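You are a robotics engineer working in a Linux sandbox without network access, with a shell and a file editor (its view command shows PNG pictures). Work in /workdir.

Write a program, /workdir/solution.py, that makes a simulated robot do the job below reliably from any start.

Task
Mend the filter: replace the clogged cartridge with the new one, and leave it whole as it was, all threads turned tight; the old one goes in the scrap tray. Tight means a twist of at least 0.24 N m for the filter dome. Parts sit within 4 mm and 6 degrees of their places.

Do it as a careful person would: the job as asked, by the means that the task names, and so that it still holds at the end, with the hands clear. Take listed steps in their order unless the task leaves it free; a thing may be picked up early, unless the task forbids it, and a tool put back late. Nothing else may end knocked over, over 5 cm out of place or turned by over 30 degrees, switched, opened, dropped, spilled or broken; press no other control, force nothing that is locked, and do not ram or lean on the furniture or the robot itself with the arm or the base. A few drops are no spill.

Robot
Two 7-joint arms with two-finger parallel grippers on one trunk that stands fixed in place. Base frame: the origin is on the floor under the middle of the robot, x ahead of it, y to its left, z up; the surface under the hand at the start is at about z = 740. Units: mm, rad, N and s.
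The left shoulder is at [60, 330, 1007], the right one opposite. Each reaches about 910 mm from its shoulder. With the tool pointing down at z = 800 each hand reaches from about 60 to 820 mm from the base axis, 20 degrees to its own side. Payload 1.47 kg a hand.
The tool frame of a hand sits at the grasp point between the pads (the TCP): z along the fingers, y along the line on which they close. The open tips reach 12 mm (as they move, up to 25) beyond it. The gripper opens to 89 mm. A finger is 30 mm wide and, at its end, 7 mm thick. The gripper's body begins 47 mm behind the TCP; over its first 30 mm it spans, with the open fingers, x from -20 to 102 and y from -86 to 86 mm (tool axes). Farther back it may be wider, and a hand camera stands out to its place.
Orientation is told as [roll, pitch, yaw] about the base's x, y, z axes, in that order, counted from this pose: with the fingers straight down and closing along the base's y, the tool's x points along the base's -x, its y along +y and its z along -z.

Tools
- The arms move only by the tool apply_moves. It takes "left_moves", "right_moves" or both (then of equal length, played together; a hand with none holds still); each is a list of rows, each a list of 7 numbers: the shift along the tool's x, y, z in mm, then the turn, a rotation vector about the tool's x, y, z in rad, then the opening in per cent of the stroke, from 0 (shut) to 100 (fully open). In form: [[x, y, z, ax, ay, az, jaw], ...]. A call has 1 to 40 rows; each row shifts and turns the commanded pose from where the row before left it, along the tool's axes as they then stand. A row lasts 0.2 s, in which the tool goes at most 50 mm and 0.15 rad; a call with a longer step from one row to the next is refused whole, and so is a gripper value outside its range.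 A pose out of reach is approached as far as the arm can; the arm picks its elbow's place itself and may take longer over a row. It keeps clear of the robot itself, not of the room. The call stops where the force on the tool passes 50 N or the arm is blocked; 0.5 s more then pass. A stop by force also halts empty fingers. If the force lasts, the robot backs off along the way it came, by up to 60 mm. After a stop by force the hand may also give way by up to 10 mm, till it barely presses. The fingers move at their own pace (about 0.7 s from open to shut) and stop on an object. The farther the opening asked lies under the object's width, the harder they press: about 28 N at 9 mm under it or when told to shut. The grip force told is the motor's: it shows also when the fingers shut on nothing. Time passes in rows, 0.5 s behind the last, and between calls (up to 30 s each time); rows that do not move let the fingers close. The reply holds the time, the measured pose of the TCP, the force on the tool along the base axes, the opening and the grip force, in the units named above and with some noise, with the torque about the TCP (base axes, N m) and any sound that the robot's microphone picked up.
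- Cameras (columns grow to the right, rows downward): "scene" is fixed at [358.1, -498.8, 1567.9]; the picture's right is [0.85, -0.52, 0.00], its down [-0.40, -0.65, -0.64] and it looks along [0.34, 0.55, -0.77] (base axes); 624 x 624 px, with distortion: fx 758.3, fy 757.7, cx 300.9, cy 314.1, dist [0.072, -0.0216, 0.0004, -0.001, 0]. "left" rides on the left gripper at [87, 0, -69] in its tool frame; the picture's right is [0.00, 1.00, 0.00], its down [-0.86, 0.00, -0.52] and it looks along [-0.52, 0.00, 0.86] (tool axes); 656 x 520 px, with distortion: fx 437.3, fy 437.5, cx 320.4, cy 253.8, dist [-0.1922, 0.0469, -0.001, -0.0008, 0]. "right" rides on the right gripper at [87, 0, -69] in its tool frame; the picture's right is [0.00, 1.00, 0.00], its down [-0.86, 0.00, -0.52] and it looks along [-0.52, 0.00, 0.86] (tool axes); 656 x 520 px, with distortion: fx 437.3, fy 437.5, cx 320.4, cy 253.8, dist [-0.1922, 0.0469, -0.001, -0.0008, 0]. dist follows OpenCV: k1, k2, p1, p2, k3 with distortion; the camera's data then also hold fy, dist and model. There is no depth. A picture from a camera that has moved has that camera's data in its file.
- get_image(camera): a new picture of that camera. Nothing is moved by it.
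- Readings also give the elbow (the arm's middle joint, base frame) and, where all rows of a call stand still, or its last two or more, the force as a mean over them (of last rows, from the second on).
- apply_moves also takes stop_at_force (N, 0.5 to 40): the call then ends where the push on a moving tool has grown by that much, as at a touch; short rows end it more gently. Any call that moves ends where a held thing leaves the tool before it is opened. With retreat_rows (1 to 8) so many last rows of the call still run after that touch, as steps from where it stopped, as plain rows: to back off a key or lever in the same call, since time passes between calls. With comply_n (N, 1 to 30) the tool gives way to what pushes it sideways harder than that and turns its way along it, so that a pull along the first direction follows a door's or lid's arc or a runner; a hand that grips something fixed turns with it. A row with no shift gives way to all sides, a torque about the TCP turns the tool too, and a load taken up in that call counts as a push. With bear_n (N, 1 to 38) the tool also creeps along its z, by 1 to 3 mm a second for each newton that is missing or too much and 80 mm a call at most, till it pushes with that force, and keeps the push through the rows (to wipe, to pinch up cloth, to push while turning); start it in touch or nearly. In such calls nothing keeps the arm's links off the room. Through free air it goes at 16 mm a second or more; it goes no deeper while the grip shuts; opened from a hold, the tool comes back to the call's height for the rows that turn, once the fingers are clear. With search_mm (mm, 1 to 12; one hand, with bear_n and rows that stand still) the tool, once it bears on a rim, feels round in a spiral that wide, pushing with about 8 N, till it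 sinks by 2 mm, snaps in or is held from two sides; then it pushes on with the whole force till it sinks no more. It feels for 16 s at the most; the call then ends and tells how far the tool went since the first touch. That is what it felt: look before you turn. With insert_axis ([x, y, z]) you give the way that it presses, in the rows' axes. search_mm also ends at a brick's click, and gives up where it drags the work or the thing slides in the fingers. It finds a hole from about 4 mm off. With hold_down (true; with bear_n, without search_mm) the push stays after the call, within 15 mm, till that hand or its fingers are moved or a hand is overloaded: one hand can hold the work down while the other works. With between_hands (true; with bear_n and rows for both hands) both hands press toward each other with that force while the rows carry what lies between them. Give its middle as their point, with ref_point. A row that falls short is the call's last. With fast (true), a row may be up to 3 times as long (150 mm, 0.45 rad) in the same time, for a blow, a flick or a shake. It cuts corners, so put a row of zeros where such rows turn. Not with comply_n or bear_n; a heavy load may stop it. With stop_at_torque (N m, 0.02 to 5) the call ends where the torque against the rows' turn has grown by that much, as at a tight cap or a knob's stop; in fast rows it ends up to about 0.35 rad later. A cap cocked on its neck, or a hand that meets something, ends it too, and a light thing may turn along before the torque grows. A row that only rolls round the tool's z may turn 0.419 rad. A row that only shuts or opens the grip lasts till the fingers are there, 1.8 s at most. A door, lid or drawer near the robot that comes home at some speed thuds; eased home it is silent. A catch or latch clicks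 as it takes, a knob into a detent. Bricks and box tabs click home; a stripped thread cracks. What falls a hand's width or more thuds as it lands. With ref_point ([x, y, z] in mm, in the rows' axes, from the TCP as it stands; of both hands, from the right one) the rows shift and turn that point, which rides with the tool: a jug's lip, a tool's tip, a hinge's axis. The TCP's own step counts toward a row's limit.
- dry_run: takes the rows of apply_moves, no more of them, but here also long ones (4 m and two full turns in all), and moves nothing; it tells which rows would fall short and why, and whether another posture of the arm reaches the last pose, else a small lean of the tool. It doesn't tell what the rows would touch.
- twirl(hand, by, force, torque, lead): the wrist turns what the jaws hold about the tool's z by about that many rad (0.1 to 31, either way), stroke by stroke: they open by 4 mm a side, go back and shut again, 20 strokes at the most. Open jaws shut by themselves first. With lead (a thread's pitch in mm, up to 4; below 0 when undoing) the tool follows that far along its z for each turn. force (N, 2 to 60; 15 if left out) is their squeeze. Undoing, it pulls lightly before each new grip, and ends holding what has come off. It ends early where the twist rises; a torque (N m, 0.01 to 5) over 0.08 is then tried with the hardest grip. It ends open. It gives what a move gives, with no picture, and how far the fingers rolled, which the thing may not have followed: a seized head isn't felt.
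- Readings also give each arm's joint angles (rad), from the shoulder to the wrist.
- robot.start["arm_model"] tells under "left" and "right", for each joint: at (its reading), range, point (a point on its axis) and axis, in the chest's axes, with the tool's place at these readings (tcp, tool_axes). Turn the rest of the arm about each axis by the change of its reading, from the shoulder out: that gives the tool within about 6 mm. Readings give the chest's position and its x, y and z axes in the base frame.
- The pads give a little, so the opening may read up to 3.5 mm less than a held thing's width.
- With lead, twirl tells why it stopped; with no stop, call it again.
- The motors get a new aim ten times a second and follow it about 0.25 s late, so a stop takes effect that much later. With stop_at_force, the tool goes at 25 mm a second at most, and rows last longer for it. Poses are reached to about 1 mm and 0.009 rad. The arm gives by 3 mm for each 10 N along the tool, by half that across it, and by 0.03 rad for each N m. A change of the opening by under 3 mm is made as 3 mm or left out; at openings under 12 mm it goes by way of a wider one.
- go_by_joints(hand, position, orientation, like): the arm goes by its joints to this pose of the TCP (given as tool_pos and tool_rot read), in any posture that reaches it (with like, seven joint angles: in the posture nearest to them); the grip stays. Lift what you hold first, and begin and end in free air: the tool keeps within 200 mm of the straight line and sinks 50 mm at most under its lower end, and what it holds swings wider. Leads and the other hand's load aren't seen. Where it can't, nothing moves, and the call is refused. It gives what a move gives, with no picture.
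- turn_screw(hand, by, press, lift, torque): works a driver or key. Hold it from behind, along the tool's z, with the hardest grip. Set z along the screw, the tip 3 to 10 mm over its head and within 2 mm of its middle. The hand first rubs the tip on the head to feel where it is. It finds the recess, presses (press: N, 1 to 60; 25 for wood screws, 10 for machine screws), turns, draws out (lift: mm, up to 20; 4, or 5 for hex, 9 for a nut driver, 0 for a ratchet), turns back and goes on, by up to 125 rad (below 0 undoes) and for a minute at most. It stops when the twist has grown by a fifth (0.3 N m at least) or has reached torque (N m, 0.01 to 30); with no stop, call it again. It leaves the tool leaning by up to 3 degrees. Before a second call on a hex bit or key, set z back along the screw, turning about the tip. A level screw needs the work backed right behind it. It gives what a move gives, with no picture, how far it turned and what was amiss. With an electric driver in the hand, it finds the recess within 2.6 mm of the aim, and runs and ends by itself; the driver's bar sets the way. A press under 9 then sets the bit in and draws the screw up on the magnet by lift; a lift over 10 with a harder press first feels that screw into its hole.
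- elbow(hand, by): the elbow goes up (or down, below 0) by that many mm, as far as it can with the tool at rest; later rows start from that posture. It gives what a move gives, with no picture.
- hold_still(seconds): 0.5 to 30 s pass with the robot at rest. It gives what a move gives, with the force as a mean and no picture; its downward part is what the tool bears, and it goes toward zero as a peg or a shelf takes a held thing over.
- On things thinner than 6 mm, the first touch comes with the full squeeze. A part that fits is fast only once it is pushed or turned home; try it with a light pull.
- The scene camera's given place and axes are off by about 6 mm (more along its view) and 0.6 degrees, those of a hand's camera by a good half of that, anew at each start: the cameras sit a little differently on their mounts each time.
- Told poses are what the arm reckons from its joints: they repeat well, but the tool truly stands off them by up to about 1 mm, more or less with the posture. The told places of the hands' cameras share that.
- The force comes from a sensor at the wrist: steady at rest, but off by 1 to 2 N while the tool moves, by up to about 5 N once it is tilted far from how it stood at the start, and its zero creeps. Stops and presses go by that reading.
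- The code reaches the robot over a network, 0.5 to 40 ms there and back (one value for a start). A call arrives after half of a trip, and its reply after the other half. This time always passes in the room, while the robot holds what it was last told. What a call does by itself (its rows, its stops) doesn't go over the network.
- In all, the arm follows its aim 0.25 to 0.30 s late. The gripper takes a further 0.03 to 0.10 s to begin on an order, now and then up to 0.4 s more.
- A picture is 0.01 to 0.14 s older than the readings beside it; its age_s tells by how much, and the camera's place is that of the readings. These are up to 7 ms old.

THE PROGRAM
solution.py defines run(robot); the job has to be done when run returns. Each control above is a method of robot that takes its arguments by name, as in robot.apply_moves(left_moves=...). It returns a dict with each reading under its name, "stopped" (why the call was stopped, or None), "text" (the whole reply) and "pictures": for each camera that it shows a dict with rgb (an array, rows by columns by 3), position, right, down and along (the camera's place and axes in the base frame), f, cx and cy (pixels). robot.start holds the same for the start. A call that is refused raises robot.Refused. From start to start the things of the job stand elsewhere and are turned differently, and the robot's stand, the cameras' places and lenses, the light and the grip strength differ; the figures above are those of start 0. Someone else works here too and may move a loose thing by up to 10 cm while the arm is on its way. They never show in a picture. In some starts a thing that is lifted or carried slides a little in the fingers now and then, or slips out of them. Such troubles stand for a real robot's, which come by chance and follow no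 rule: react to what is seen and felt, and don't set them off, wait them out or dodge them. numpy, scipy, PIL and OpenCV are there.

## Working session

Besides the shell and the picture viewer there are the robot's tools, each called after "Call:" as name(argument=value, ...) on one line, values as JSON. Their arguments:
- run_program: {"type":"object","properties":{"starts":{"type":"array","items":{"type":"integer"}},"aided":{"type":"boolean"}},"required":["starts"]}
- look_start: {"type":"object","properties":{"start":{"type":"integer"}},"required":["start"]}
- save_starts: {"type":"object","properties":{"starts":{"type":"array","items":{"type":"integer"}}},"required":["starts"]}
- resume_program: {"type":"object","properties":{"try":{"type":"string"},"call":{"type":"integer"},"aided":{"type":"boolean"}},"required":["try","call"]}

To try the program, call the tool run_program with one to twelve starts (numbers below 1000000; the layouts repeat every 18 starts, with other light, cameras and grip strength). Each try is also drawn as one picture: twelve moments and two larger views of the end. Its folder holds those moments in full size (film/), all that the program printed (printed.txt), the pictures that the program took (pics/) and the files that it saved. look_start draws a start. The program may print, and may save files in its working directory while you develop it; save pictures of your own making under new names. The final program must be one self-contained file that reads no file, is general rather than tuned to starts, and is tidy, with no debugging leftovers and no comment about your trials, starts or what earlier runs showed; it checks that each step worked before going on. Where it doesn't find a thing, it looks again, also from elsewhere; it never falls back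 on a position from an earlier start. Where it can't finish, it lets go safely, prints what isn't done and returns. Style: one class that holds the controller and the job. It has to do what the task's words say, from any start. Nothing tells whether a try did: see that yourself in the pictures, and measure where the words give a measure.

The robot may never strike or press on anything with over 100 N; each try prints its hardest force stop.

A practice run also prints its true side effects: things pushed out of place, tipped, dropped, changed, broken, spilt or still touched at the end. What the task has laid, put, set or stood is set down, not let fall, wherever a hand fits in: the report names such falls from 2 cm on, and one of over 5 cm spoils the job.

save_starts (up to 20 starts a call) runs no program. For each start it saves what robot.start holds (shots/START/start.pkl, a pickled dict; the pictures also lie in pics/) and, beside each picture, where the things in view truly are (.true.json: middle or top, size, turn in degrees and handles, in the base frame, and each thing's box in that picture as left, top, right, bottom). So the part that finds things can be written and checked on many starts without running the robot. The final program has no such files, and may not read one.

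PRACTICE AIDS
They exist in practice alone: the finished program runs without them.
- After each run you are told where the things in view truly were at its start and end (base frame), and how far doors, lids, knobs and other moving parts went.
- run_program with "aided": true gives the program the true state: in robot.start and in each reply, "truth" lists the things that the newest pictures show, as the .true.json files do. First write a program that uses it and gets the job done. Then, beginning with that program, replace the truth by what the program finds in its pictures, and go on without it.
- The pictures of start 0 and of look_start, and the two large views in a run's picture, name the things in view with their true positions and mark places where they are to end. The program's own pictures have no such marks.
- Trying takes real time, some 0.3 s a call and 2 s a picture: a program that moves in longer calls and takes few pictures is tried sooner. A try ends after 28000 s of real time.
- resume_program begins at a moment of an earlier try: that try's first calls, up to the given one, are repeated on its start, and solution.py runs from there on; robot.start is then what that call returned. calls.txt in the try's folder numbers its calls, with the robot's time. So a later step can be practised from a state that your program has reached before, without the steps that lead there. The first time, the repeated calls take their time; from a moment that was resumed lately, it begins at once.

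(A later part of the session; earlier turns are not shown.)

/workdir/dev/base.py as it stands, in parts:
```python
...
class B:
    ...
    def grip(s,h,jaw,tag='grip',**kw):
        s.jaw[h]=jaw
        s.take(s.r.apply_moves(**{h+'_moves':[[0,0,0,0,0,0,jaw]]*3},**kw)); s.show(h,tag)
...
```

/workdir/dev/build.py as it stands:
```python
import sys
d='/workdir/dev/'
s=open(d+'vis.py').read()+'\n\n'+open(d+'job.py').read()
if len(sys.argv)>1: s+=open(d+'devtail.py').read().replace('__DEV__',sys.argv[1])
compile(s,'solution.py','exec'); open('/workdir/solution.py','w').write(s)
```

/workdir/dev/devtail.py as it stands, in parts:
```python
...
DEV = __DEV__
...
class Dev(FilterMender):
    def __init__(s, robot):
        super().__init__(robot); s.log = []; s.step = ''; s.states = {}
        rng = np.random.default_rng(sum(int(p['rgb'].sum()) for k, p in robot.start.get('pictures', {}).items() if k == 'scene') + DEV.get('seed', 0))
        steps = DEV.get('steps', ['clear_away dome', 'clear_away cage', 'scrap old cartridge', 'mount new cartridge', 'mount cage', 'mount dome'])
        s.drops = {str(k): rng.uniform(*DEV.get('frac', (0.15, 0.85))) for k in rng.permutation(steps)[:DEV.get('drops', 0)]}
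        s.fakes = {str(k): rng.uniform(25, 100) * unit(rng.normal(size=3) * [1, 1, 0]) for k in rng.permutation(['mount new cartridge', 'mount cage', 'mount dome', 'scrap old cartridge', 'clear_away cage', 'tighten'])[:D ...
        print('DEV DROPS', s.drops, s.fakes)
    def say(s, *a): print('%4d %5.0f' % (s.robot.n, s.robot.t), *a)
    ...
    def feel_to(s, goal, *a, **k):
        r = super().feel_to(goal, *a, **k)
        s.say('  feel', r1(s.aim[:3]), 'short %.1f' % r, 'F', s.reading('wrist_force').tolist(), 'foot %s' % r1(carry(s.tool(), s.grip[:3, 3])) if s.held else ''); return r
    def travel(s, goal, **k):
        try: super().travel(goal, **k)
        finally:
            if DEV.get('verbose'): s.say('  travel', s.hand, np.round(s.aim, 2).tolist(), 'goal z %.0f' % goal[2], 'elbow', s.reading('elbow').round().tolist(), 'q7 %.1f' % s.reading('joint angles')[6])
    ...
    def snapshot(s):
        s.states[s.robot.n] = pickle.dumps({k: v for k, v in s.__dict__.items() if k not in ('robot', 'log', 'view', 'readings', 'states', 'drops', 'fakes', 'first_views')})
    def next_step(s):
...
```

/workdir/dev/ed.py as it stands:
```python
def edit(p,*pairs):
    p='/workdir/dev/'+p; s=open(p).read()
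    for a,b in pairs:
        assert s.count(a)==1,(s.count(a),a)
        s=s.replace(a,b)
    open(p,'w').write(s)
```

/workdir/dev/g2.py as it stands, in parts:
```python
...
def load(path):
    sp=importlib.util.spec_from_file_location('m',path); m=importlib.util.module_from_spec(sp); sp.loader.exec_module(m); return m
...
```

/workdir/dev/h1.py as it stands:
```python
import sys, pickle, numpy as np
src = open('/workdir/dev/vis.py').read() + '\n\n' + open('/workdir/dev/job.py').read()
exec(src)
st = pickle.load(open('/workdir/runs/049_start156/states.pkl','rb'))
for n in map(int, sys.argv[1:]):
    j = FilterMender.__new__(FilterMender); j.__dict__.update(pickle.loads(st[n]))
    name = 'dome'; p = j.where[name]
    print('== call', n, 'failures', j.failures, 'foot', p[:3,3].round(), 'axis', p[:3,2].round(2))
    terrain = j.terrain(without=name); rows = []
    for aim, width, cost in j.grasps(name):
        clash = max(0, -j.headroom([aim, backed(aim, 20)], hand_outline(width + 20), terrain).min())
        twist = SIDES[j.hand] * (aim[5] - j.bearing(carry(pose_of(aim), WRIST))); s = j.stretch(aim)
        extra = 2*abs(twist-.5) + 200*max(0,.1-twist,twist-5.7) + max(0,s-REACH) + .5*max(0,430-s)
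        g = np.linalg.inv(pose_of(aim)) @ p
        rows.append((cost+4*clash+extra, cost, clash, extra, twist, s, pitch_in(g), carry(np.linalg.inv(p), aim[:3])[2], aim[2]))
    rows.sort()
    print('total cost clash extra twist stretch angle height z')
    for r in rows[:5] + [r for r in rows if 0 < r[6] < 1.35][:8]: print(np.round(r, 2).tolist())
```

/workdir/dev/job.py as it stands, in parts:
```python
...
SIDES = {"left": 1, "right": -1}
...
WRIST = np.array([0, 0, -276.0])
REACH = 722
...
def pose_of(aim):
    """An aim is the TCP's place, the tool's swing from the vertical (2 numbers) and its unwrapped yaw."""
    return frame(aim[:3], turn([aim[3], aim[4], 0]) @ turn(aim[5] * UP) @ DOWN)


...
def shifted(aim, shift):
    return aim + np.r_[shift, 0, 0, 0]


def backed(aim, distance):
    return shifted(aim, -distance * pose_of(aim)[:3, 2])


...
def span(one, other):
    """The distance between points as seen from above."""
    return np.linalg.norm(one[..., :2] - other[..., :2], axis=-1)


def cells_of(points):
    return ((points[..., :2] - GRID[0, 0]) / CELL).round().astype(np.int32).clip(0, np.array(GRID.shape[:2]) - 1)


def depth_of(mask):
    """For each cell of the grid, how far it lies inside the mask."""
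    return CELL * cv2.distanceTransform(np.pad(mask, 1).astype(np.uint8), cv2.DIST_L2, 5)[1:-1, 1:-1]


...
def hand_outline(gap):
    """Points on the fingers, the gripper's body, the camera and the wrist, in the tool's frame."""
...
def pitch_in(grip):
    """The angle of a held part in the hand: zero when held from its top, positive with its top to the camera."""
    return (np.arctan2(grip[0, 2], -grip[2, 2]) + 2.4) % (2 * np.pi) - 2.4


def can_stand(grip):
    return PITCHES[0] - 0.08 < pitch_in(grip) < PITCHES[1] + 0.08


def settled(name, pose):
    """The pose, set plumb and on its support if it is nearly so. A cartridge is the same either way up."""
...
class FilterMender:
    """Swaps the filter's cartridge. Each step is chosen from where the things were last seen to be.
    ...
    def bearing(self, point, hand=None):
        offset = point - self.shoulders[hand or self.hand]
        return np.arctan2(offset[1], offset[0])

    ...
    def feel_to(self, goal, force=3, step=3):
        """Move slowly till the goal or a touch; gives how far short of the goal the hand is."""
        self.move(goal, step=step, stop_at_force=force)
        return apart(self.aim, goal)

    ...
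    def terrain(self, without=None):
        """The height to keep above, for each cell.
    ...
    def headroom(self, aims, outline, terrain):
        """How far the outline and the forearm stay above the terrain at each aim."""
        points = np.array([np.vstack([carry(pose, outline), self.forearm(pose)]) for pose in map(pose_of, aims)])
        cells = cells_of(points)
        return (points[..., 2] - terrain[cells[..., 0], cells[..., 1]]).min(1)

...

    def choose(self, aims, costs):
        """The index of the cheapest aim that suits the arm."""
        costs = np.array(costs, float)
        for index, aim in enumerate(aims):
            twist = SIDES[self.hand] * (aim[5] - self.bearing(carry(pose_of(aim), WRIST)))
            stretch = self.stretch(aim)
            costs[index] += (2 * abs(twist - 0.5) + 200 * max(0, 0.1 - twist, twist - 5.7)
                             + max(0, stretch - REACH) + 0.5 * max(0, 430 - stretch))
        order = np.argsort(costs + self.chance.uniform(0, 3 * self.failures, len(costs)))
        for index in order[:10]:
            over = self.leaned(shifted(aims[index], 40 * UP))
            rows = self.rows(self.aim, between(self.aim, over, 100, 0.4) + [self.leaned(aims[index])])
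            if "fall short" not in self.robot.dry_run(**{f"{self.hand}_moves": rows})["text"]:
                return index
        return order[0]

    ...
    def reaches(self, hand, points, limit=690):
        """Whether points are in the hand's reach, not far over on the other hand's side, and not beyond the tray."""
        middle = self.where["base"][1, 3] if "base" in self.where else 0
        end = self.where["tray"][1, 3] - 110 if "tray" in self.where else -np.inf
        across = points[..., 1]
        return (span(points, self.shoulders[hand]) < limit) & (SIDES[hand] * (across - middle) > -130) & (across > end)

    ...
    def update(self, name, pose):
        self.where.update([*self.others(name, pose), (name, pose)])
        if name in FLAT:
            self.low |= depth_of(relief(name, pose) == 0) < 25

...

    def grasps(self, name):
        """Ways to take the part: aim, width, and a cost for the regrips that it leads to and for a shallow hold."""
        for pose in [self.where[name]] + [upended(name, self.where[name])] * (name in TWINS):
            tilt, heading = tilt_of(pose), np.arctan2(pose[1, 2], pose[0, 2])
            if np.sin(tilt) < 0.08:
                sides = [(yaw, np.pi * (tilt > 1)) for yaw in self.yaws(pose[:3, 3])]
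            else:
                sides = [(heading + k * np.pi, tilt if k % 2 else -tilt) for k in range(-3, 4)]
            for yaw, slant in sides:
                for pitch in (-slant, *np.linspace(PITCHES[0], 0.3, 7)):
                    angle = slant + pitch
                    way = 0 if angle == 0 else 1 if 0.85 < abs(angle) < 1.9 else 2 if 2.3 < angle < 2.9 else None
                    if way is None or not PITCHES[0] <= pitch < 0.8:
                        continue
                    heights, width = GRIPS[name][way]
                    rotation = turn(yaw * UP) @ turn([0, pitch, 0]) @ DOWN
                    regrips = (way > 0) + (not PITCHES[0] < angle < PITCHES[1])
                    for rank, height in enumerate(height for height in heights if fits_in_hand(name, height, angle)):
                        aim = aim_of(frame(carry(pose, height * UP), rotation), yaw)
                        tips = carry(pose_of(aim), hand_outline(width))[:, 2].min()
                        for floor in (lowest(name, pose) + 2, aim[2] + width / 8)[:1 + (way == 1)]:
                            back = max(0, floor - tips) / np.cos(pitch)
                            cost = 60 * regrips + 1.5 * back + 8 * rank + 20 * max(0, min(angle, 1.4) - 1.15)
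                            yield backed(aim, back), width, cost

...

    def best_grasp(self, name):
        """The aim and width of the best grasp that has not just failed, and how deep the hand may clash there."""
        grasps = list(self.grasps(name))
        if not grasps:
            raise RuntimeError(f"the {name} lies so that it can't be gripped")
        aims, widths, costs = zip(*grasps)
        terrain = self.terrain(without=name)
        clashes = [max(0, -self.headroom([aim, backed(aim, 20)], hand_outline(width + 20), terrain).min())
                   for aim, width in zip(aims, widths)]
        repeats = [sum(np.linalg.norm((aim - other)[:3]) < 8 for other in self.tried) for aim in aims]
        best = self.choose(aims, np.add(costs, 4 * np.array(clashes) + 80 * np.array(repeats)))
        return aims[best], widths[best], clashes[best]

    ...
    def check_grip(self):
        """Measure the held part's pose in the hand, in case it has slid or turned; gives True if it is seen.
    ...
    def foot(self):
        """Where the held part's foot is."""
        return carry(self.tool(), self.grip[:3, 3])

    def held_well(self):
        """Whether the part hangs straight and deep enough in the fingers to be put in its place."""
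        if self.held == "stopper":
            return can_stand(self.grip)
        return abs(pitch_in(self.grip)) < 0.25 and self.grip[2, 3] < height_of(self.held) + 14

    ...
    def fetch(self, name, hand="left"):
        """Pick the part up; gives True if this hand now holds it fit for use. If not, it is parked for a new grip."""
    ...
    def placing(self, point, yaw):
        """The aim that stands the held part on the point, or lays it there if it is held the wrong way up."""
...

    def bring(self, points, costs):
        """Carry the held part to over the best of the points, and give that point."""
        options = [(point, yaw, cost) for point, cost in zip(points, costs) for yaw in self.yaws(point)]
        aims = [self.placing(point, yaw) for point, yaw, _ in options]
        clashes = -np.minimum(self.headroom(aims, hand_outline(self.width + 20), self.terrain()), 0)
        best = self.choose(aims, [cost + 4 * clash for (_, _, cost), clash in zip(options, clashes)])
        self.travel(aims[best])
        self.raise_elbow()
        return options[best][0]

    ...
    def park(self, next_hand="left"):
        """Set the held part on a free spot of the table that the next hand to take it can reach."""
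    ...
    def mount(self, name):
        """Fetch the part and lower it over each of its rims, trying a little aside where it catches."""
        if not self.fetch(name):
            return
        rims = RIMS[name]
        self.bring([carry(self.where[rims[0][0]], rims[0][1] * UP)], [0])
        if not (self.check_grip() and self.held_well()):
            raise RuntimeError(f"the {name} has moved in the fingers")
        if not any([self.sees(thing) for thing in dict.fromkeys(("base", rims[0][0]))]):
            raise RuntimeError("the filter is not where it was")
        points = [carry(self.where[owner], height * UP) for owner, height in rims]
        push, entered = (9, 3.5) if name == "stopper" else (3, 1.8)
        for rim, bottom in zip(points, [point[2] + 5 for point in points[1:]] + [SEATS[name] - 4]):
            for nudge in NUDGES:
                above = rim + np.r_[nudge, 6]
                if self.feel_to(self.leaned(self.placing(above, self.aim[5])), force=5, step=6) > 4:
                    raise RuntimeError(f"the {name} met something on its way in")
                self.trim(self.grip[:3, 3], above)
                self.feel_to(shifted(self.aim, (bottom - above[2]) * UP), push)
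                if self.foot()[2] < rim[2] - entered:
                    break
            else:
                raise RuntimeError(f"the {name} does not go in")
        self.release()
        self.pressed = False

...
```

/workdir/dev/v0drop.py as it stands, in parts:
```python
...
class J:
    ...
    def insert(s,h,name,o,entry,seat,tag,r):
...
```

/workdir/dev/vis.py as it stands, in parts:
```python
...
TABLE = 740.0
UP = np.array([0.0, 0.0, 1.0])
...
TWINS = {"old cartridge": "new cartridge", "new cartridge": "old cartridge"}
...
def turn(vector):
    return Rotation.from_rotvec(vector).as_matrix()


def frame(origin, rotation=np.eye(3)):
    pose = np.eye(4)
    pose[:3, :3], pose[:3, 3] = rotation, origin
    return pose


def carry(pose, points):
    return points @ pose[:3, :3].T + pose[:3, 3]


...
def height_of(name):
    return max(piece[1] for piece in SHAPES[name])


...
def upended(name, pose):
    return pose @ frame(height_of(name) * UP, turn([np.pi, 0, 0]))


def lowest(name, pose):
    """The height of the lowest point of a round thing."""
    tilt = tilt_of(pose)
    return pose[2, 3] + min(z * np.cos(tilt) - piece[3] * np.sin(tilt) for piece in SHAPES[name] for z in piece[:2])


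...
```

Call:
resume_program(try="048_start152", call=156)

```text
start 152: the program ran to its end; ended at 351 s after 0 calls; force stops 0; side effects: wf dome is still touched; picture: runs/051_start152/film.png
truly, at the start (base frame, mm): water filter middle [589.0, -50.0, 810.0], turned -101.0 degrees; new cartridge middle [673.0, 279.0, 794.0], turned 100.0 degrees; cartridge cage middle [589.0, -3.0, 816.0], turned -101.0 degrees; filter dome middle [589.0, -3.0, 841.0], turned -101.0 degrees; clogged cartridge middle [589.0, -3.0, 814.0], turned -101.0 degrees; scrap top [627.0, -296.0, 744.0], turned -63.0 degrees; scrap tray middle [627.0, -296.0, 760.0], turned -63.0 degrees; network plug middle [566.0, -438.0, 746.0], turned 90.0 degrees
truly, at the end (base frame, mm): water filter middle [588.0, -50.0, 810.0], turned -102.0 degrees; new cartridge middle [590.0, -3.0, 814.0], turned 72.0 degrees; cartridge cage middle [589.0, -3.0, 816.0], turned -109.0 degrees; filter dome middle [589.0, -3.0, 851.0], turned -102.0 degrees; clogged cartridge middle [627.0, -296.0, 794.0], turned -132.0 degrees; scrap top [627.0, -296.0, 744.0], turned -63.0 degrees; filter leaflet middle [868.0, -20.0, 873.0], turned -86.0 degrees; scrap tray middle [627.0, -296.0, 760.0], turned -63.0 degrees; network plug middle [566.0, -438.0, 746.0], turned 90.0 degrees; steel dish middle [673.0, 279.0, 745.0], turned -80.0 degrees; network plug middle [566.0, -482.0, 746.0], turned 90.0 degrees; power plug middle [568.0, -538.0, 745.0], turned 90.0 degrees; blue network lead middle [698.0, -460.0, 743.0]; power plug middle [568.0, -582.0, 745.0], turned 90.0 degrees
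{'t': 350.6, 'stopped': "stopped in row 2 (left hand): the force on the tool changed by as much as was asked; the commanded pose now lies on the row's line, as far along as the tool got", 'left_tool_pos': [588.4, -2.6, 934.6], 'left_tool_rot': [-0.002, -0.009, -0.065], 'left_wrist_force': [-0.6, 0.7, 0.3], 'left_ft_torque': [0.1, -0.09, 0.02], 'left_finger_gap': 37.2}
['t: 350.6', "left joints allow a turn about the tool's z of: [0.524, -6.109]", "stopped in row 2 (left hand): the force on the tool changed by as much as was asked; the commanded pose now lies on the row's line, as far along as the tool got"]
```

```bash
cd /workdir && cp dev/final_5.py solution.py
```

```text
(no output)
```

```bash
cd /workdir/dev
cat > /tmp/e.py <<'EOF'
import sys; sys.path.insert(0, '/workdir/dev')
from ed import edit
edit('job.py',
('''    def choose(self, aims, costs):
        """The index of the cheapest aim that suits the arm."""
        costs = np.array(costs, float)
        for index, aim in enumerate(aims):
            twist = SIDES[self.hand] * (aim[5] - self.bearing(carry(pose_of(aim), WRIST)))
            stretch = self.stretch(aim)
            costs[index] += (2 * abs(twist - 0.5) + 200 * max(0, 0.1 - twist, twist - 5.7)
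                             + max(0, stretch - REACH) + 0.5 * max(0, 430 - stretch))
''','''    def strain(self, aim):
        """A cost for how far the aim twists the wrist, and how far it stretches or folds the arm."""
        twist = SIDES[self.hand] * (aim[5] - self.bearing(carry(pose_of(aim), WRIST)))
        stretch = self.stretch(aim)
        return (2 * abs(twist - 0.5) + 200 * max(0, 0.1 - twist, twist - 5.7)
                + max(0, stretch - REACH) + 0.5 * max(0, 430 - stretch))

    def choose(self, aims, costs):
        """The index of the cheapest aim that suits the arm."""
        costs = np.add(costs, [self.strain(aim) for aim in aims])
'''),
('''    def grasps(self, name):
''','''    def grasps(self, name, place):
'''),
('''        for pose in [self.where[name]] + [upended(name, self.where[name])] * (name in TWINS):
''','''        for pose in [place] + [upended(name, place)] * (name in TWINS):
'''),
('''        grasps = list(self.grasps(name))
''','''        grasps = list(self.grasps(name, self.where[name]))
'''),
('''    def bring(self, points, costs):
''','''    def regrip_cost(self, aim):
        """How hard the held part is to take again after it is laid down from this aim."""
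        if can_stand(self.grip):
            return 0
        grasps = self.grasps(self.held, pose_of(aim) @ self.grip)
        return min((cost + self.strain(grasp) for grasp, _, cost in grasps), default=200)

    def bring(self, points, costs):
'''),
('''        best = self.choose(aims, [cost + 4 * clash for (_, _, cost), clash in zip(options, clashes)])
''','''        regrips = np.array([self.regrip_cost(aim) for aim in aims])
        best = self.choose(aims, [cost for _, _, cost in options] + 4 * clashes + regrips)
'''),
('''                self.feel_to(shifted(self.aim, (bottom - above[2]) * UP), push)
                if self.foot()[2] < rim[2] - entered:
''','''                self.feel_to(shifted(self.aim, (bottom - above[2]) * UP), push)
                if self.foot()[2] > rim[2] - entered:  # caught on the rim, unless it has slid in the fingers
                    self.check_grip()
                if self.foot()[2] < rim[2] - entered:
'''),
)
EOF
python3 /tmp/e.py && sed -i 's/j.grasps(name)/j.grasps(name, p)/' h1.py && cat > h2.py <<'EOF'
import sys, pickle, time, numpy as np
exec(open('/workdir/dev/vis.py').read() + '\n\n' + open('/workdir/dev/job.py').read())
st = pickle.load(open('/workdir/runs/049_start156/states.pkl','rb'))
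class R:
    def dry_run(s, **k): return {'text': 'ok'}
def stub(goal, **k): j.aims[j.hand] = goal
n = 199
rng = np.random.default_rng(1)
worst = 0; hist = {}
for trial in range(int(sys.argv[1])):
    j = FilterMender.__new__(FilterMender); j.__dict__.update(pickle.loads(st[n])); j.robot = R(); j.tried = []
    j.travel = stub; j.raise_elbow = lambda: None; j.check_grip = lambda: True
    name = ['dome', 'cage'][trial % 2]
    if name == 'cage': j.where['dome'] = frame([465, 235, TABLE]); j.where.pop('stopper')
    yaw = rng.uniform(0, 6.28); mid = np.array([rng.uniform(280, 420), rng.uniform(-30, 380), TABLE + (36 if name == 'dome' else 25.5)])
    if span(mid, j.where['dome'][:3, 3]) < 150 and name == 'cage': continue
    Rm = turn(yaw * UP) @ turn([0, np.pi / 2, 0]); j.where[name] = frame(mid - Rm[:, 2] * height_of(name) / 2, Rm)
    def set_down(point):
        j.where[name] = settled(name, pose_of(j.placing(point, j.aim[5])) @ j.grip); j.held = None
    j.set_down = set_down
    seq = []; t = time.time()
    for k in range(8):
        aim, width, clash = j.best_grasp(name)
        j.aims[j.hand] = aim; j.held, j.grip, j.width = name, np.linalg.inv(pose_of(aim)) @ j.where[name], width
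        seq.append(round(pitch_in(j.grip), 2))
        if j.held_well(): break
        j.foot = lambda: carry(pose_of(j.aim), j.grip[:3, 3])
        j.park()
    hist[len(seq)] = hist.get(len(seq), 0) + 1
    if len(seq) > 2: print(name, mid[:2].round(), round(yaw, 1), seq, '%.1fs' % (time.time() - t))
print(hist)
EOF
python3 h2.py 80
```

```text
dome [390.  94.] 2.1 [np.float64(-1.65), np.float64(1.11), np.float64(0.0)] 2.6s
cage [299. 135.] 2.8 [np.float64(1.87), np.float64(1.11), np.float64(0.0)] 4.6s
dome [296. 226.] 3.2 [np.float64(-1.78), np.float64(-1.78), np.float64(1.11), np.float64(0.0)] 5.3s
dome [316. 314.] 3.7 [np.float64(-1.78), np.float64(1.24), np.float64(0.0)] 2.8s
dome [404. 241.] 5.2 [np.float64(-1.27), np.float64(1.11), np.float64(0.0)] 2.8s
cage [333. 100.] 1.0 [np.float64(-1.65), np.float64(1.24), np.float64(0.0)] 4.7s
cage [356.  50.] 2.1 [np.float64(-1.78), np.float64(1.24), np.float64(0.0)] 4.7s
dome [314.  75.] 6.3 [np.float64(-1.27), np.float64(1.11), np.float64(0.0)] 2.8s
dome [398. 268.] 3.7 [np.float64(-1.78), np.float64(1.11), np.float64(0.0)] 2.8s
cage [343. 121.] 2.3 [np.float64(-1.78), np.float64(-1.65), np.float64(1.24), np.float64(0.0)] 9.3s
dome [336.  91.] 6.1 [np.float64(-1.4), np.float64(1.11), np.float64(0.0)] 2.9s
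cage [335. 370.] 5.3 [np.float64(-1.27), np.float64(1.24), np.float64(0.0)] 4.9s
dome [387. -19.] 2.3 [np.float64(-1.65), np.float64(1.11), np.float64(0.0)] 2.9s
cage [302. 360.] 3.6 [np.float64(1.87), np.float64(1.11), np.float64(0.0)] 4.9s
cage [343. 362.] 3.4 [np.float64(1.87), np.float64(1.11), np.float64(0.0)] 5.0s
{2: 51, 3: 13, 4: 2}
```

```bash
cd /workdir/dev && cat > h3.py <<'EOF'
import sys, pickle, time, glob, numpy as np
from multiprocessing import Pool
exec(open('/workdir/dev/vis.py').read() + '\n\n' + open('/workdir/dev/job.py').read())
class R:
    def dry_run(s, **k): return {'text': 'ok'}
CASES = [('049_start156', 137), ('049_start152', 136), ('049_start138', 173)]
def trial(seed):
    rng = np.random.default_rng(seed)
    run, n = CASES[seed % 3]
    st = pickle.load(open('/workdir/runs/%s/states.pkl' % run, 'rb'))
    j = FilterMender.__new__(FilterMender); j.__dict__.update(pickle.loads(st[n])); j.robot = R(); j.tried = []; j.failures = 1
    name = ['dome', 'cage', 'stopper', 'new cartridge', 'old cartridge'][seed // 3 % 5]
    if name == 'cage': j.where['stopper'] = frame([200, -600, TABLE])
    room = depth_of(j.terrain(without=name) <= TABLE + 8)
    while True:
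        xy = np.array([rng.uniform(250, 750), rng.uniform(-300, 450)]); c = cells_of(xy)
        if room[c[0], c[1]] > height_of(name) / 2 and any(j.reaches(h, xy) for h in SIDES): break
    tilt = np.pi if rng.random() < 0.25 else np.pi / 2; yaw = rng.uniform(0, 6.28)
    Rm = turn(yaw * UP) @ turn([0, tilt, 0]); p = frame(np.r_[xy, 0] - Rm[:, 2] * height_of(name) / 2, Rm)
    p[2, 3] += TABLE - lowest(name, p); j.where[name] = p
    seq = []
    def travel(goal, **k): j.aims[j.hand] = goal
    def use(hand, point): j.hand = hand
    def grasp(nm, aim, width):
        j.aims[j.hand] = aim
        j.where[nm] = settled(nm, j.where[nm])
        if nm in TWINS and pitch_in(np.linalg.inv(pose_of(aim)) @ j.where[nm]) < -0.8: j.where[nm] = upended(nm, j.where[nm])
        g = np.linalg.inv(pose_of(aim)) @ j.where[nm]; seq.append((nm[:3], j.hand[0], round(float(pitch_in(g)), 2))); return g
    def set_down(point):
        nm = j.held; j.where[nm] = settled(nm, pose_of(j.placing(point, j.aim[5])) @ j.grip); j.held = None
    j.travel, j.use, j.grasp, j.set_down = travel, use, grasp, set_down
    j.raise_elbow = lambda: None; j.check_grip = lambda: True; j.feel_to = lambda *a, **k: 0
    j.tool = lambda hand=None: pose_of(j.aims[hand or j.hand]); j.unscrew = lambda: None
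    t = time.time()
    try:
        for k in range(10):
            if j.fetch(name, 'right' if name == 'old cartridge' else 'left'): break
        else: seq.append('LOOP')
    except RuntimeError as e: seq.append(str(e))
    return seed, name, xy.round().tolist(), round(tilt, 1), round(yaw, 1), seq, round(time.time() - t, 1)
if __name__ == '__main__':
    hist = {}
    with Pool(4) as P:
        for r in P.imap(trial, range(int(sys.argv[1]))):
            key = (r[1], r[3], len(r[5])); hist[key] = hist.get(key, 0) + 1
            if len(r[5]) > 4 or isinstance(r[5][-1], str): print(r)
    for k in sorted(hist): print(k, hist[k])
EOF
nproc; OMP_NUM_THREADS=1 OPENBLAS_NUM_THREADS=1 timeout 560 python3 h3.py 450
```

```text
2
(75, 'dome', [357.0, -185.0], 1.6, 4.3, [('dom', 'r', -1.78), ('dom', 'l', -1.78), ('dom', 'l', -1.78), ('dom', 'l', 1.11), ('dom', 'l', 0.0)], 19.0)
(123, 'cage', [360.0, -162.0], 3.1, 5.1, [('cag', 'r', 2.68), ('cag', 'l', -1.89), ('cag', 'l', -1.78), ('cag', 'l', -1.65), ('cag', 'l', 1.11), ('cag', 'l', 0.0)], 40.8)
(155, 'cage', [406.0, 323.0], 1.6, 4.0, [('cag', 'l', 1.87), ('cag', 'l', 1.87), ('cag', 'l', 1.87), ('cag', 'l', 1.87), ('cag', 'l', 1.87), ('cag', 'l', 1.24), ('cag', 'l', 0.0)], 47.9)
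(378, 'cage', [322.0, -295.0], 3.1, 5.2, [('cag', 'r', 2.68), ('cag', 'l', -1.89), ('cag', 'l', -1.78), ('cag', 'l', -1.65), ('cag', 'l', 1.11), ('cag', 'l', 0.0)], 36.0)
('cage', 1.6, 2) 45
('cage', 1.6, 3) 15
('cage', 1.6, 4) 4
('cage', 1.6, 7) 1
('cage', 3.1, 3) 10
('cage', 3.1, 4) 13
('cage', 3.1, 6) 2
('dome', 1.6, 2) 50
('dome', 1.6, 3) 18
('dome', 1.6, 4) 1
('dome', 1.6, 5) 1
('dome', 3.1, 3) 11
('dome', 3.1, 4) 9
('new cartridge', 1.6, 2) 73
('new cartridge', 1.6, 3) 2
('new cartridge', 3.1, 1) 13
('new cartridge', 3.1, 2) 2
('old cartridge', 1.6, 2) 64
('old cartridge', 1.6, 3) 2
('old cartridge', 3.1, 1) 7
('old cartridge', 3.1, 2) 17
('stopper', 1.6, 1) 36
('stopper', 1.6, 2) 26
('stopper', 1.6, 3) 4
('stopper', 3.1, 2) 5
('stopper', 3.1, 3) 19
```

```bash
cd /workdir/dev && cmp ../solution.py final_5.py && cat > /tmp/e.py <<'EOF'
import sys; sys.path.insert(0, '/workdir/dev')
from ed import edit
edit('job.py',
('''    def best_grasp(self, name):
''','''    def clash(self, aim, width, terrain):
        """How deep the open hand would cut into the terrain at a grasp."""
        return max(0, -self.headroom([aim, backed(aim, 20)], hand_outline(width + 20), terrain).min())

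    def best_grasp(self, name):
'''),
('''        clashes = [max(0, -self.headroom([aim, backed(aim, 20)], hand_outline(width + 20), terrain).min())
                   for aim, width in zip(aims, widths)]
''','''        clashes = [self.clash(aim, width, terrain) for aim, width in zip(aims, widths)]
'''),
('''    def regrip_cost(self, aim):
        """How hard the held part is to take again after it is laid down from this aim."""
        if can_stand(self.grip):
            return 0
        grasps = self.grasps(self.held, pose_of(aim) @ self.grip)
        return min((cost + self.strain(grasp) for grasp, _, cost in grasps), default=200)
''','''    def regrip_cost(self, aim, terrain):
        """How hard it is to take the held part again, so as to stand it up, after it is laid down from this aim."""
        if can_stand(self.grip):
            return 0
        place = pose_of(aim) @ self.grip
        return min((cost + self.strain(grasp) + 4 * self.clash(grasp, width, terrain)
                    for grasp, width, cost in self.grasps(self.held, place)
                    if can_stand(np.linalg.inv(pose_of(grasp)) @ place)), default=400)
'''),
('''        clashes = -np.minimum(self.headroom(aims, hand_outline(self.width + 20), self.terrain()), 0)
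        regrips = np.array([self.regrip_cost(aim) for aim in aims])
''','''        terrain = self.terrain()
        clashes = -np.minimum(self.headroom(aims, hand_outline(self.width + 20), terrain), 0)
        regrips = np.array([self.regrip_cost(aim, terrain) for aim in aims])
'''),
)
EOF
python3 /tmp/e.py && cat > /tmp/t.py <<'EOF'
import sys; sys.path.insert(0,'/workdir/dev')
import h3
for s in (75, 123, 155, 378): print(h3.trial(s))
EOF
OMP_NUM_THREADS=1 python3 /tmp/t.py
```

```text
(75, 'dome', [357.0, -185.0], 1.6, 4.3, [('dom', 'r', -1.78), ('dom', 'l', -1.78), ('dom', 'l', 1.11), ('dom', 'l', 0.0)], 6.0)
(123, 'cage', [360.0, -162.0], 3.1, 5.1, [('cag', 'r', 2.68), ('cag', 'l', -1.89), ('cag', 'l', 1.11), ('cag', 'l', 0.0)], 9.3)
(155, 'cage', [406.0, 323.0], 1.6, 4.0, [('cag', 'l', 1.87), ('cag', 'l', 1.11), ('cag', 'l', 0.0)], 5.4)
(378, 'cage', [322.0, -295.0], 3.1, 5.2, [('cag', 'r', 2.68), ('cag', 'l', -1.89), ('cag', 'l', 1.11), ('cag', 'l', 0.0)], 10.0)
```

```bash
cd /workdir/dev && sed -i 's/Pool(4)/Pool(2)/' h3.py && OMP_NUM_THREADS=1 OPENBLAS_NUM_THREADS=1 timeout 570 python3 h3.py 450
```

```text
('cage', 1.6, 2) 45
('cage', 1.6, 3) 17
('cage', 1.6, 4) 3
('cage', 3.1, 3) 16
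('cage', 3.1, 4) 9
('dome', 1.6, 2) 50
('dome', 1.6, 3) 19
('dome', 1.6, 4) 1
('dome', 3.1, 3) 11
('dome', 3.1, 4) 9
('new cartridge', 1.6, 2) 73
('new cartridge', 1.6, 3) 2
('new cartridge', 3.1, 1) 13
('new cartridge', 3.1, 2) 2
('old cartridge', 1.6, 2) 64
('old cartridge', 1.6, 3) 2
('old cartridge', 3.1, 1) 7
('old cartridge', 3.1, 2) 17
('stopper', 1.6, 1) 36
('stopper', 1.6, 2) 27
('stopper', 1.6, 3) 3
('stopper', 3.1, 2) 13
('stopper', 3.1, 3) 11
```

```bash
cd /workdir && python3 dev/build.py "dict(verbose=1, resume=('049_start156', 199))"
```

```text
(no output)
```

Call:
resume_program(try="049_start156", call=199, aided=true)

```text
start 156: the program ran to its end; ended at 628 s after 92 calls; force stops 0; side effects: none; picture: runs/052_start156/film.png
truly, at the start (base frame, mm): water filter middle [524.0, 28.0, 810.0], turned -86.0 degrees; new cartridge middle [617.0, 332.0, 794.0], turned 88.0 degrees; cartridge cage middle [512.0, 74.0, 816.0], turned -86.0 degrees; filter dome middle [512.0, 74.0, 841.0], turned -86.0 degrees; clogged cartridge middle [512.0, 74.0, 814.0], turned -86.0 degrees; scrap top [623.0, -263.0, 744.0], turned -79.0 degrees; steel dish middle [617.0, 332.0, 745.0], turned -92.0 degrees
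truly, at the end (base frame, mm): water filter middle [524.0, 29.0, 810.0], turned -86.0 degrees; new cartridge middle [512.0, 73.0, 814.0], turned 62.0 degrees; cartridge cage middle [512.0, 74.0, 816.0], turned -51.0 degrees; filter dome middle [512.0, 74.0, 841.0], turned 110.0 degrees; clogged cartridge middle [625.0, -262.0, 794.0], turned -122.0 degrees; scrap top [623.0, -263.0, 744.0], turned -79.0 degrees; network plug middle [566.0, -388.0, 746.0], turned 90.0 degrees; scrap tray middle [623.0, -263.0, 760.0], turned -79.0 degrees; network plug middle [566.0, -432.0, 746.0], turned 90.0 degrees; power plug middle [568.0, -488.0, 745.0], turned 90.0 degrees; power plug middle [568.0, -532.0, 745.0], turned 90.0 degrees; blue network lead middle [698.0, -410.0, 743.0]; steel dish middle [617.0, 332.0, 745.0], turned -92.0 degrees; black power lead middle [698.0, -510.0, 742.0]
```

```bash
cd /workdir && cp dev/final_5.py solution.py && grep "STEP\|Trouble\|RECOVER\|Not done\|mended\|CRASH\|shut\|twist of" $(ls -d runs/052*)/printed.txt | cut -c1-150
```

```text
 199     0 STEP mount dome
 205   424   shut 69.2 [336.9, 59.3, 776.1, 0.07, 0.2, 2.81] F [0.8, -0.4, -0.5]
 217   443 STEP mount dome
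 224   456   shut 70.8 [425.7, 382.1, 776.7, 0.4, 0.23, 2.08] F [0.6, -0.2, -1.8]
 236   472 STEP mount dome
 243   483   shut 37.6 [380.0, 470.3, 897.2, 0.0, 0.0, 2.41] F [0.3, -0.3, -0.2]
 257   506 STEP tighten
 263   519   shut 37.6 [512.5, 74.8, 932.3, 0.0, 0.0, 4.09] F [0.8, -0.2, -0.4]
 267   541   shut 37.6 [512.1, 74.3, 928.1, 0.0, 0.0, 4.09] F [0.9, 0.1, -0.2]
 271   564   shut 38.0 [512.5, 74.4, 924.7, 0.0, 0.0, 4.09] F [0.8, 0.1, 1.0]
 275   588   shut 37.6 [512.4, 74.7, 922.0, 0.0, 0.0, 4.09] F [0.7, 1.5, 3.0]
 279   607   shut 37.6 [511.1, 73.2, 919.9, 0.0, 0.0, 4.09] F [0.9, -0.1, 0.0]
The dome is on its seat and took a twist of 0.35 N m.
 290   620 STEP end
The filter is mended.
```

```bash
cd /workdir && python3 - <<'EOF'
p='/workdir/dev/devtail.py'; s=open(p).read()
s=s.replace("""        r = super().feel_to(goal, *a, **k)
""","""        r = super().feel_to(goal, *a, **k)
        if DEV.get('slid') and s.held and k.get('step') == 6 and s.step not in s.slid:
            s.slid.add(s.step); e = [(0, 0, -2.7), (2.4, 0, 0), (0, -2.4, 0), (0, 0, -2.7)][s.rng.integers(4) if s.held == 'dome' else s.rng.integers(1, 3)]
            s.say('DEV SLID', e); s.grip = frame(e) @ s.grip
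""")
s=s.replace("        print('DEV DROPS'","        s.slid = set(); s.rng = rng\n        print('DEV DROPS'")
s=s.replace("'drops', 'fakes', 'first_views')","'drops', 'fakes', 'first_views', 'slid', 'rng')")
open(p,'w').write(s)
EOF
python3 dev/build.py "dict(slid=1)"
```

```text
(no output)
```

Call:
run_program(starts=[80,81,82,83,84,85], aided=true)

```text
start 80: the program ran to its end; ended at 473 s after 203 calls; force stops 0; side effects: none; picture: runs/053_start80/film.png
truly, at the start (base frame, mm): water filter middle [589.0, -50.0, 810.0], turned -101.0 degrees; new cartridge middle [673.0, 279.0, 794.0], turned 100.0 degrees; cartridge cage middle [589.0, -3.0, 816.0], turned -101.0 degrees; sealing stopper middle [589.0, -3.0, 865.0], turned -101.0 degrees; filter dome middle [589.0, -3.0, 841.0], turned -101.0 degrees; clogged cartridge middle [589.0, -3.0, 814.0], turned -101.0 degrees; scrap top [627.0, -296.0, 744.0], turned -63.0 degrees; scrap tray middle [627.0, -296.0, 760.0], turned -63.0 degrees; network plug middle [566.0, -438.0, 746.0], turned 90.0 degrees; steel dish middle [673.0, 279.0, 745.0], turned -80.0 degrees; network plug middle [566.0, -482.0, 746.0], turned 90.0 degrees
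truly, at the end (base frame, mm): water filter middle [589.0, -50.0, 810.0], turned -101.0 degrees; new cartridge middle [590.0, -3.0, 814.0], turned 71.0 degrees; cartridge cage middle [590.0, -3.0, 816.0], turned -102.0 degrees; filter dome middle [590.0, -3.0, 841.0], turned 89.0 degrees; clogged cartridge middle [627.0, -296.0, 794.0], turned -133.0 degrees; scrap top [627.0, -296.0, 744.0], turned -63.0 degrees; network plug middle [566.0, -438.0, 746.0], turned 90.0 degrees; scrap tray middle [627.0, -296.0, 760.0], turned -63.0 degrees; network plug middle [566.0, -482.0, 746.0], turned 90.0 degrees; power plug middle [568.0, -538.0, 745.0], turned 90.0 degrees; power plug middle [568.0, -582.0, 745.0], turned 90.0 degrees; blue network lead middle [698.0, -460.0, 743.0]; black power lead middle [698.0, -560.0, 742.0]; steel dish middle [673.0, 279.0, 745.0], turned -80.0 degrees

start 81: the program ran to its end; ended at 498 s after 224 calls; force stops 0; side effects: none; picture: runs/053_start81/film.png
truly, at the start (base frame, mm): water filter middle [743.0, 174.0, 810.0], turned -91.0 degrees; new cartridge middle [663.0, 399.0, 794.0], turned 113.0 degrees; cartridge cage middle [735.0, 220.0, 816.0], turned -91.0 degrees; sealing stopper middle [735.0, 220.0, 865.0], turned -91.0 degrees; filter dome middle [735.0, 220.0, 841.0], turned -91.0 degrees; clogged cartridge middle [735.0, 220.0, 814.0], turned -91.0 degrees; scrap top [664.0, -172.0, 744.0], turned -95.0 degrees; scrap tray middle [664.0, -172.0, 760.0], turned -95.0 degrees
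truly, at the end (base frame, mm): water filter middle [742.0, 174.0, 810.0], turned -91.0 degrees; new cartridge middle [734.0, 221.0, 814.0], turned 98.0 degrees; cartridge cage middle [734.0, 221.0, 816.0], turned -108.0 degrees; filter dome middle [734.0, 221.0, 841.0], turned 117.0 degrees; clogged cartridge middle [665.0, -172.0, 794.0], turned -157.0 degrees; scrap top [664.0, -172.0, 744.0], turned -95.0 degrees; scrap tray middle [664.0, -172.0, 760.0], turned -95.0 degrees; network plug middle [616.0, -338.0, 746.0], turned 90.0 degrees; bottom letter boxes door middle [597.0, -506.0, 1070.0], turned to 0.0 degrees (shut 0.0, open 105.0); network plug middle [616.0, -382.0, 746.0], turned 90.0 degrees; steel dish middle [663.0, 399.0, 745.0], turned -67.0 degrees; power plug middle [618.0, -438.0, 745.0], turned 90.0 degrees; blue network lead middle [748.0, -360.0, 743.0]
truly, parts that move: bottom letter boxes door turns from 0 (shut) to 105 (open) degrees: 0 at the start, 0 to 0 on the way, 0 at the end

start 82: the program ran to its end; ended at 477 s after 212 calls; force stops 0; side effects: none; picture: runs/053_start82/film.png
truly, at the start (base frame, mm): water filter middle [570.0, 23.0, 810.0], turned -98.0 degrees; new cartridge middle [608.0, 265.0, 794.0], turned 112.0 degrees; cartridge cage middle [568.0, 70.0, 816.0], turned -98.0 degrees; filter dome middle [568.0, 70.0, 841.0], turned -98.0 degrees; clogged cartridge middle [568.0, 70.0, 814.0], turned -98.0 degrees; scrap top [648.0, -257.0, 744.0], turned -91.0 degrees; steel dish middle [608.0, 265.0, 745.0], turned -68.0 degrees; scrap tray middle [648.0, -257.0, 760.0], turned -91.0 degrees; network plug middle [566.0, -438.0, 746.0], turned 90.0 degrees
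truly, at the end (base frame, mm): water filter middle [570.0, 24.0, 810.0], turned -98.0 degrees; new cartridge middle [568.0, 71.0, 814.0], turned 86.0 degrees; cartridge cage middle [568.0, 70.0, 816.0], turned -103.0 degrees; filter dome middle [568.0, 71.0, 841.0], turned 89.0 degrees; clogged cartridge middle [648.0, -257.0, 794.0], turned -129.0 degrees; scrap top [648.0, -257.0, 744.0], turned -91.0 degrees; bottom letter boxes door middle [547.0, -606.0, 1070.0], turned to 0.0 degrees (shut 0.0, open 105.0); network plug middle [566.0, -438.0, 746.0], turned 90.0 degrees; network plug middle [566.0, -482.0, 746.0], turned 90.0 degrees; power plug middle [568.0, -538.0, 745.0], turned 90.0 degrees; scrap tray middle [648.0, -257.0, 760.0], turned -91.0 degrees; power plug middle [568.0, -582.0, 745.0], turned 90.0 degrees; blue network lead middle [698.0, -460.0, 743.0]; steel dish middle [608.0, 265.0, 745.0], turned -68.0 degrees; black power lead middle [698.0, -560.0, 742.0]
truly, parts that move: bottom letter boxes door turns from 0 (shut) to 105 (open) degrees: 0 at the start, 0 to 0 on the way, 0 at the end

start 83: the program ran to its end; ended at 466 s after 199 calls; force stops 0; side effects: none; picture: runs/053_start83/film.png
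truly, at the start (base frame, mm): water filter middle [530.0, -31.0, 810.0], turned -148.0 degrees; new cartridge middle [600.0, 260.0, 794.0], turned 99.0 degrees; cartridge cage middle [564.0, 1.0, 816.0], turned -148.0 degrees; filter dome middle [564.0, 1.0, 841.0], turned -148.0 degrees; clogged cartridge middle [564.0, 1.0, 814.0], turned -148.0 degrees; scrap top [564.0, -277.0, 744.0], turned -118.0 degrees; steel dish middle [600.0, 260.0, 745.0], turned -81.0 degrees; scrap tray middle [564.0, -277.0, 760.0], turned -118.0 degrees
truly, at the end (base frame, mm): water filter middle [530.0, -31.0, 810.0], turned -148.0 degrees; new cartridge middle [565.0, 2.0, 814.0], turned 72.0 degrees; cartridge cage middle [565.0, 2.0, 816.0], turned -149.0 degrees; filter dome middle [565.0, 1.0, 841.0], turned 41.0 degrees; clogged cartridge middle [566.0, -277.0, 794.0], turned -175.0 degrees; scrap top [564.0, -277.0, 744.0], turned -118.0 degrees; scrap tray middle [564.0, -277.0, 760.0], turned -118.0 degrees; network plug middle [566.0, -488.0, 746.0], turned 90.0 degrees; network plug middle [566.0, -532.0, 746.0], turned 90.0 degrees; power plug middle [568.0, -588.0, 745.0], turned 90.0 degrees; steel dish middle [600.0, 260.0, 745.0], turned -81.0 degrees; blue network lead middle [698.0, -510.0, 743.0]; power plug middle [568.0, -632.0, 745.0], turned 90.0 degrees; filter leaflet middle [831.0, -165.0, 873.0], turned -95.0 degrees

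start 84: the program ran to its end; ended at 480 s after 208 calls; force stops 0; side effects: none; picture: runs/053_start84/film.png
truly, at the start (base frame, mm): water filter middle [524.0, 28.0, 810.0], turned -86.0 degrees; new cartridge middle [617.0, 331.0, 794.0], turned 88.0 degrees; cartridge cage middle [512.0, 73.0, 816.0], turned -86.0 degrees; filter dome middle [512.0, 73.0, 841.0], turned -86.0 degrees; clogged cartridge middle [512.0, 73.0, 814.0], turned -86.0 degrees; scrap top [623.0, -263.0, 744.0], turned -79.0 degrees; steel dish middle [617.0, 331.0, 745.0], turned -92.0 degrees
truly, at the end (base frame, mm): water filter middle [524.0, 28.0, 810.0], turned -86.0 degrees; new cartridge middle [512.0, 75.0, 814.0], turned 57.0 degrees; cartridge cage middle [511.0, 74.0, 816.0], turned -84.0 degrees; filter dome middle [512.0, 74.0, 841.0], turned 104.0 degrees; clogged cartridge middle [625.0, -264.0, 794.0], turned -121.0 degrees; scrap top [623.0, -263.0, 744.0], turned -79.0 degrees; bottom letter boxes door middle [547.0, -556.0, 1070.0], turned to 0.0 degrees (shut 0.0, open 105.0); network plug middle [566.0, -388.0, 746.0], turned 90.0 degrees; network plug middle [566.0, -432.0, 746.0], turned 90.0 degrees; power plug middle [568.0, -488.0, 745.0], turned 90.0 degrees; power plug middle [568.0, -532.0, 745.0], turned 90.0 degrees; scrap tray middle [623.0, -263.0, 760.0], turned -79.0 degrees; blue network lead middle [698.0, -410.0, 743.0]; black power lead middle [698.0, -510.0, 742.0]; steel dish middle [617.0, 331.0, 745.0], turned -92.0 degrees
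truly, parts that move: bottom letter boxes door turns from 0 (shut) to 105 (open) degrees: 0 at the start, 0 to 0 on the way, 0 at the end

start 85: the program ran to its end; ended at 502 s after 228 calls; force stops 0; side effects: none; picture: runs/053_start85/film.png
truly, at the start (base frame, mm): water filter middle [684.0, 115.0, 810.0], turned -111.0 degrees; new cartridge middle [579.0, 395.0, 794.0], turned 74.0 degrees; cartridge cage middle [692.0, 161.0, 816.0], turned -111.0 degrees; sealing stopper middle [692.0, 161.0, 865.0], turned -111.0 degrees; filter dome middle [692.0, 161.0, 841.0], turned -111.0 degrees; clogged cartridge middle [692.0, 161.0, 814.0], turned -111.0 degrees; scrap top [627.0, -145.0, 744.0], turned -97.0 degrees; scrap tray middle [627.0, -145.0, 760.0], turned -97.0 degrees; network plug middle [566.0, -338.0, 746.0], turned 90.0 degrees; filter leaflet middle [893.0, 74.0, 873.0], turned -89.0 degrees; network plug middle [566.0, -382.0, 746.0], turned 90.0 degrees; steel dish middle [579.0, 395.0, 745.0], turned -106.0 degrees; blue network lead middle [698.0, -360.0, 743.0]
truly, at the end (base frame, mm): water filter middle [684.0, 115.0, 810.0], turned -111.0 degrees; new cartridge middle [693.0, 162.0, 814.0], turned 51.0 degrees; cartridge cage middle [693.0, 162.0, 816.0], turned -111.0 degrees; filter dome middle [692.0, 162.0, 841.0], turned 95.0 degrees; clogged cartridge middle [629.0, -145.0, 794.0], turned 172.0 degrees; scrap top [627.0, -145.0, 744.0], turned -97.0 degrees; bottom letter boxes door middle [547.0, -506.0, 1070.0], turned to 0.0 degrees (shut 0.0, open 105.0); network plug middle [566.0, -338.0, 746.0], turned 90.0 degrees; network plug middle [566.0, -382.0, 746.0], turned 90.0 degrees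; scrap tray middle [627.0, -145.0, 760.0], turned -97.0 degrees; power plug middle [568.0, -438.0, 745.0], turned 90.0 degrees; power plug middle [568.0, -482.0, 745.0], turned 90.0 degrees; blue network lead middle [698.0, -360.0, 743.0]; steel dish middle [579.0, 395.0, 745.0], turned -106.0 degrees; black power lead middle [698.0, -460.0, 742.0]
truly, parts that move: bottom letter boxes door turns from 0 (shut) to 105 (open) degrees: 0 at the start, 0 to 0 on the way, 0 at the end
```

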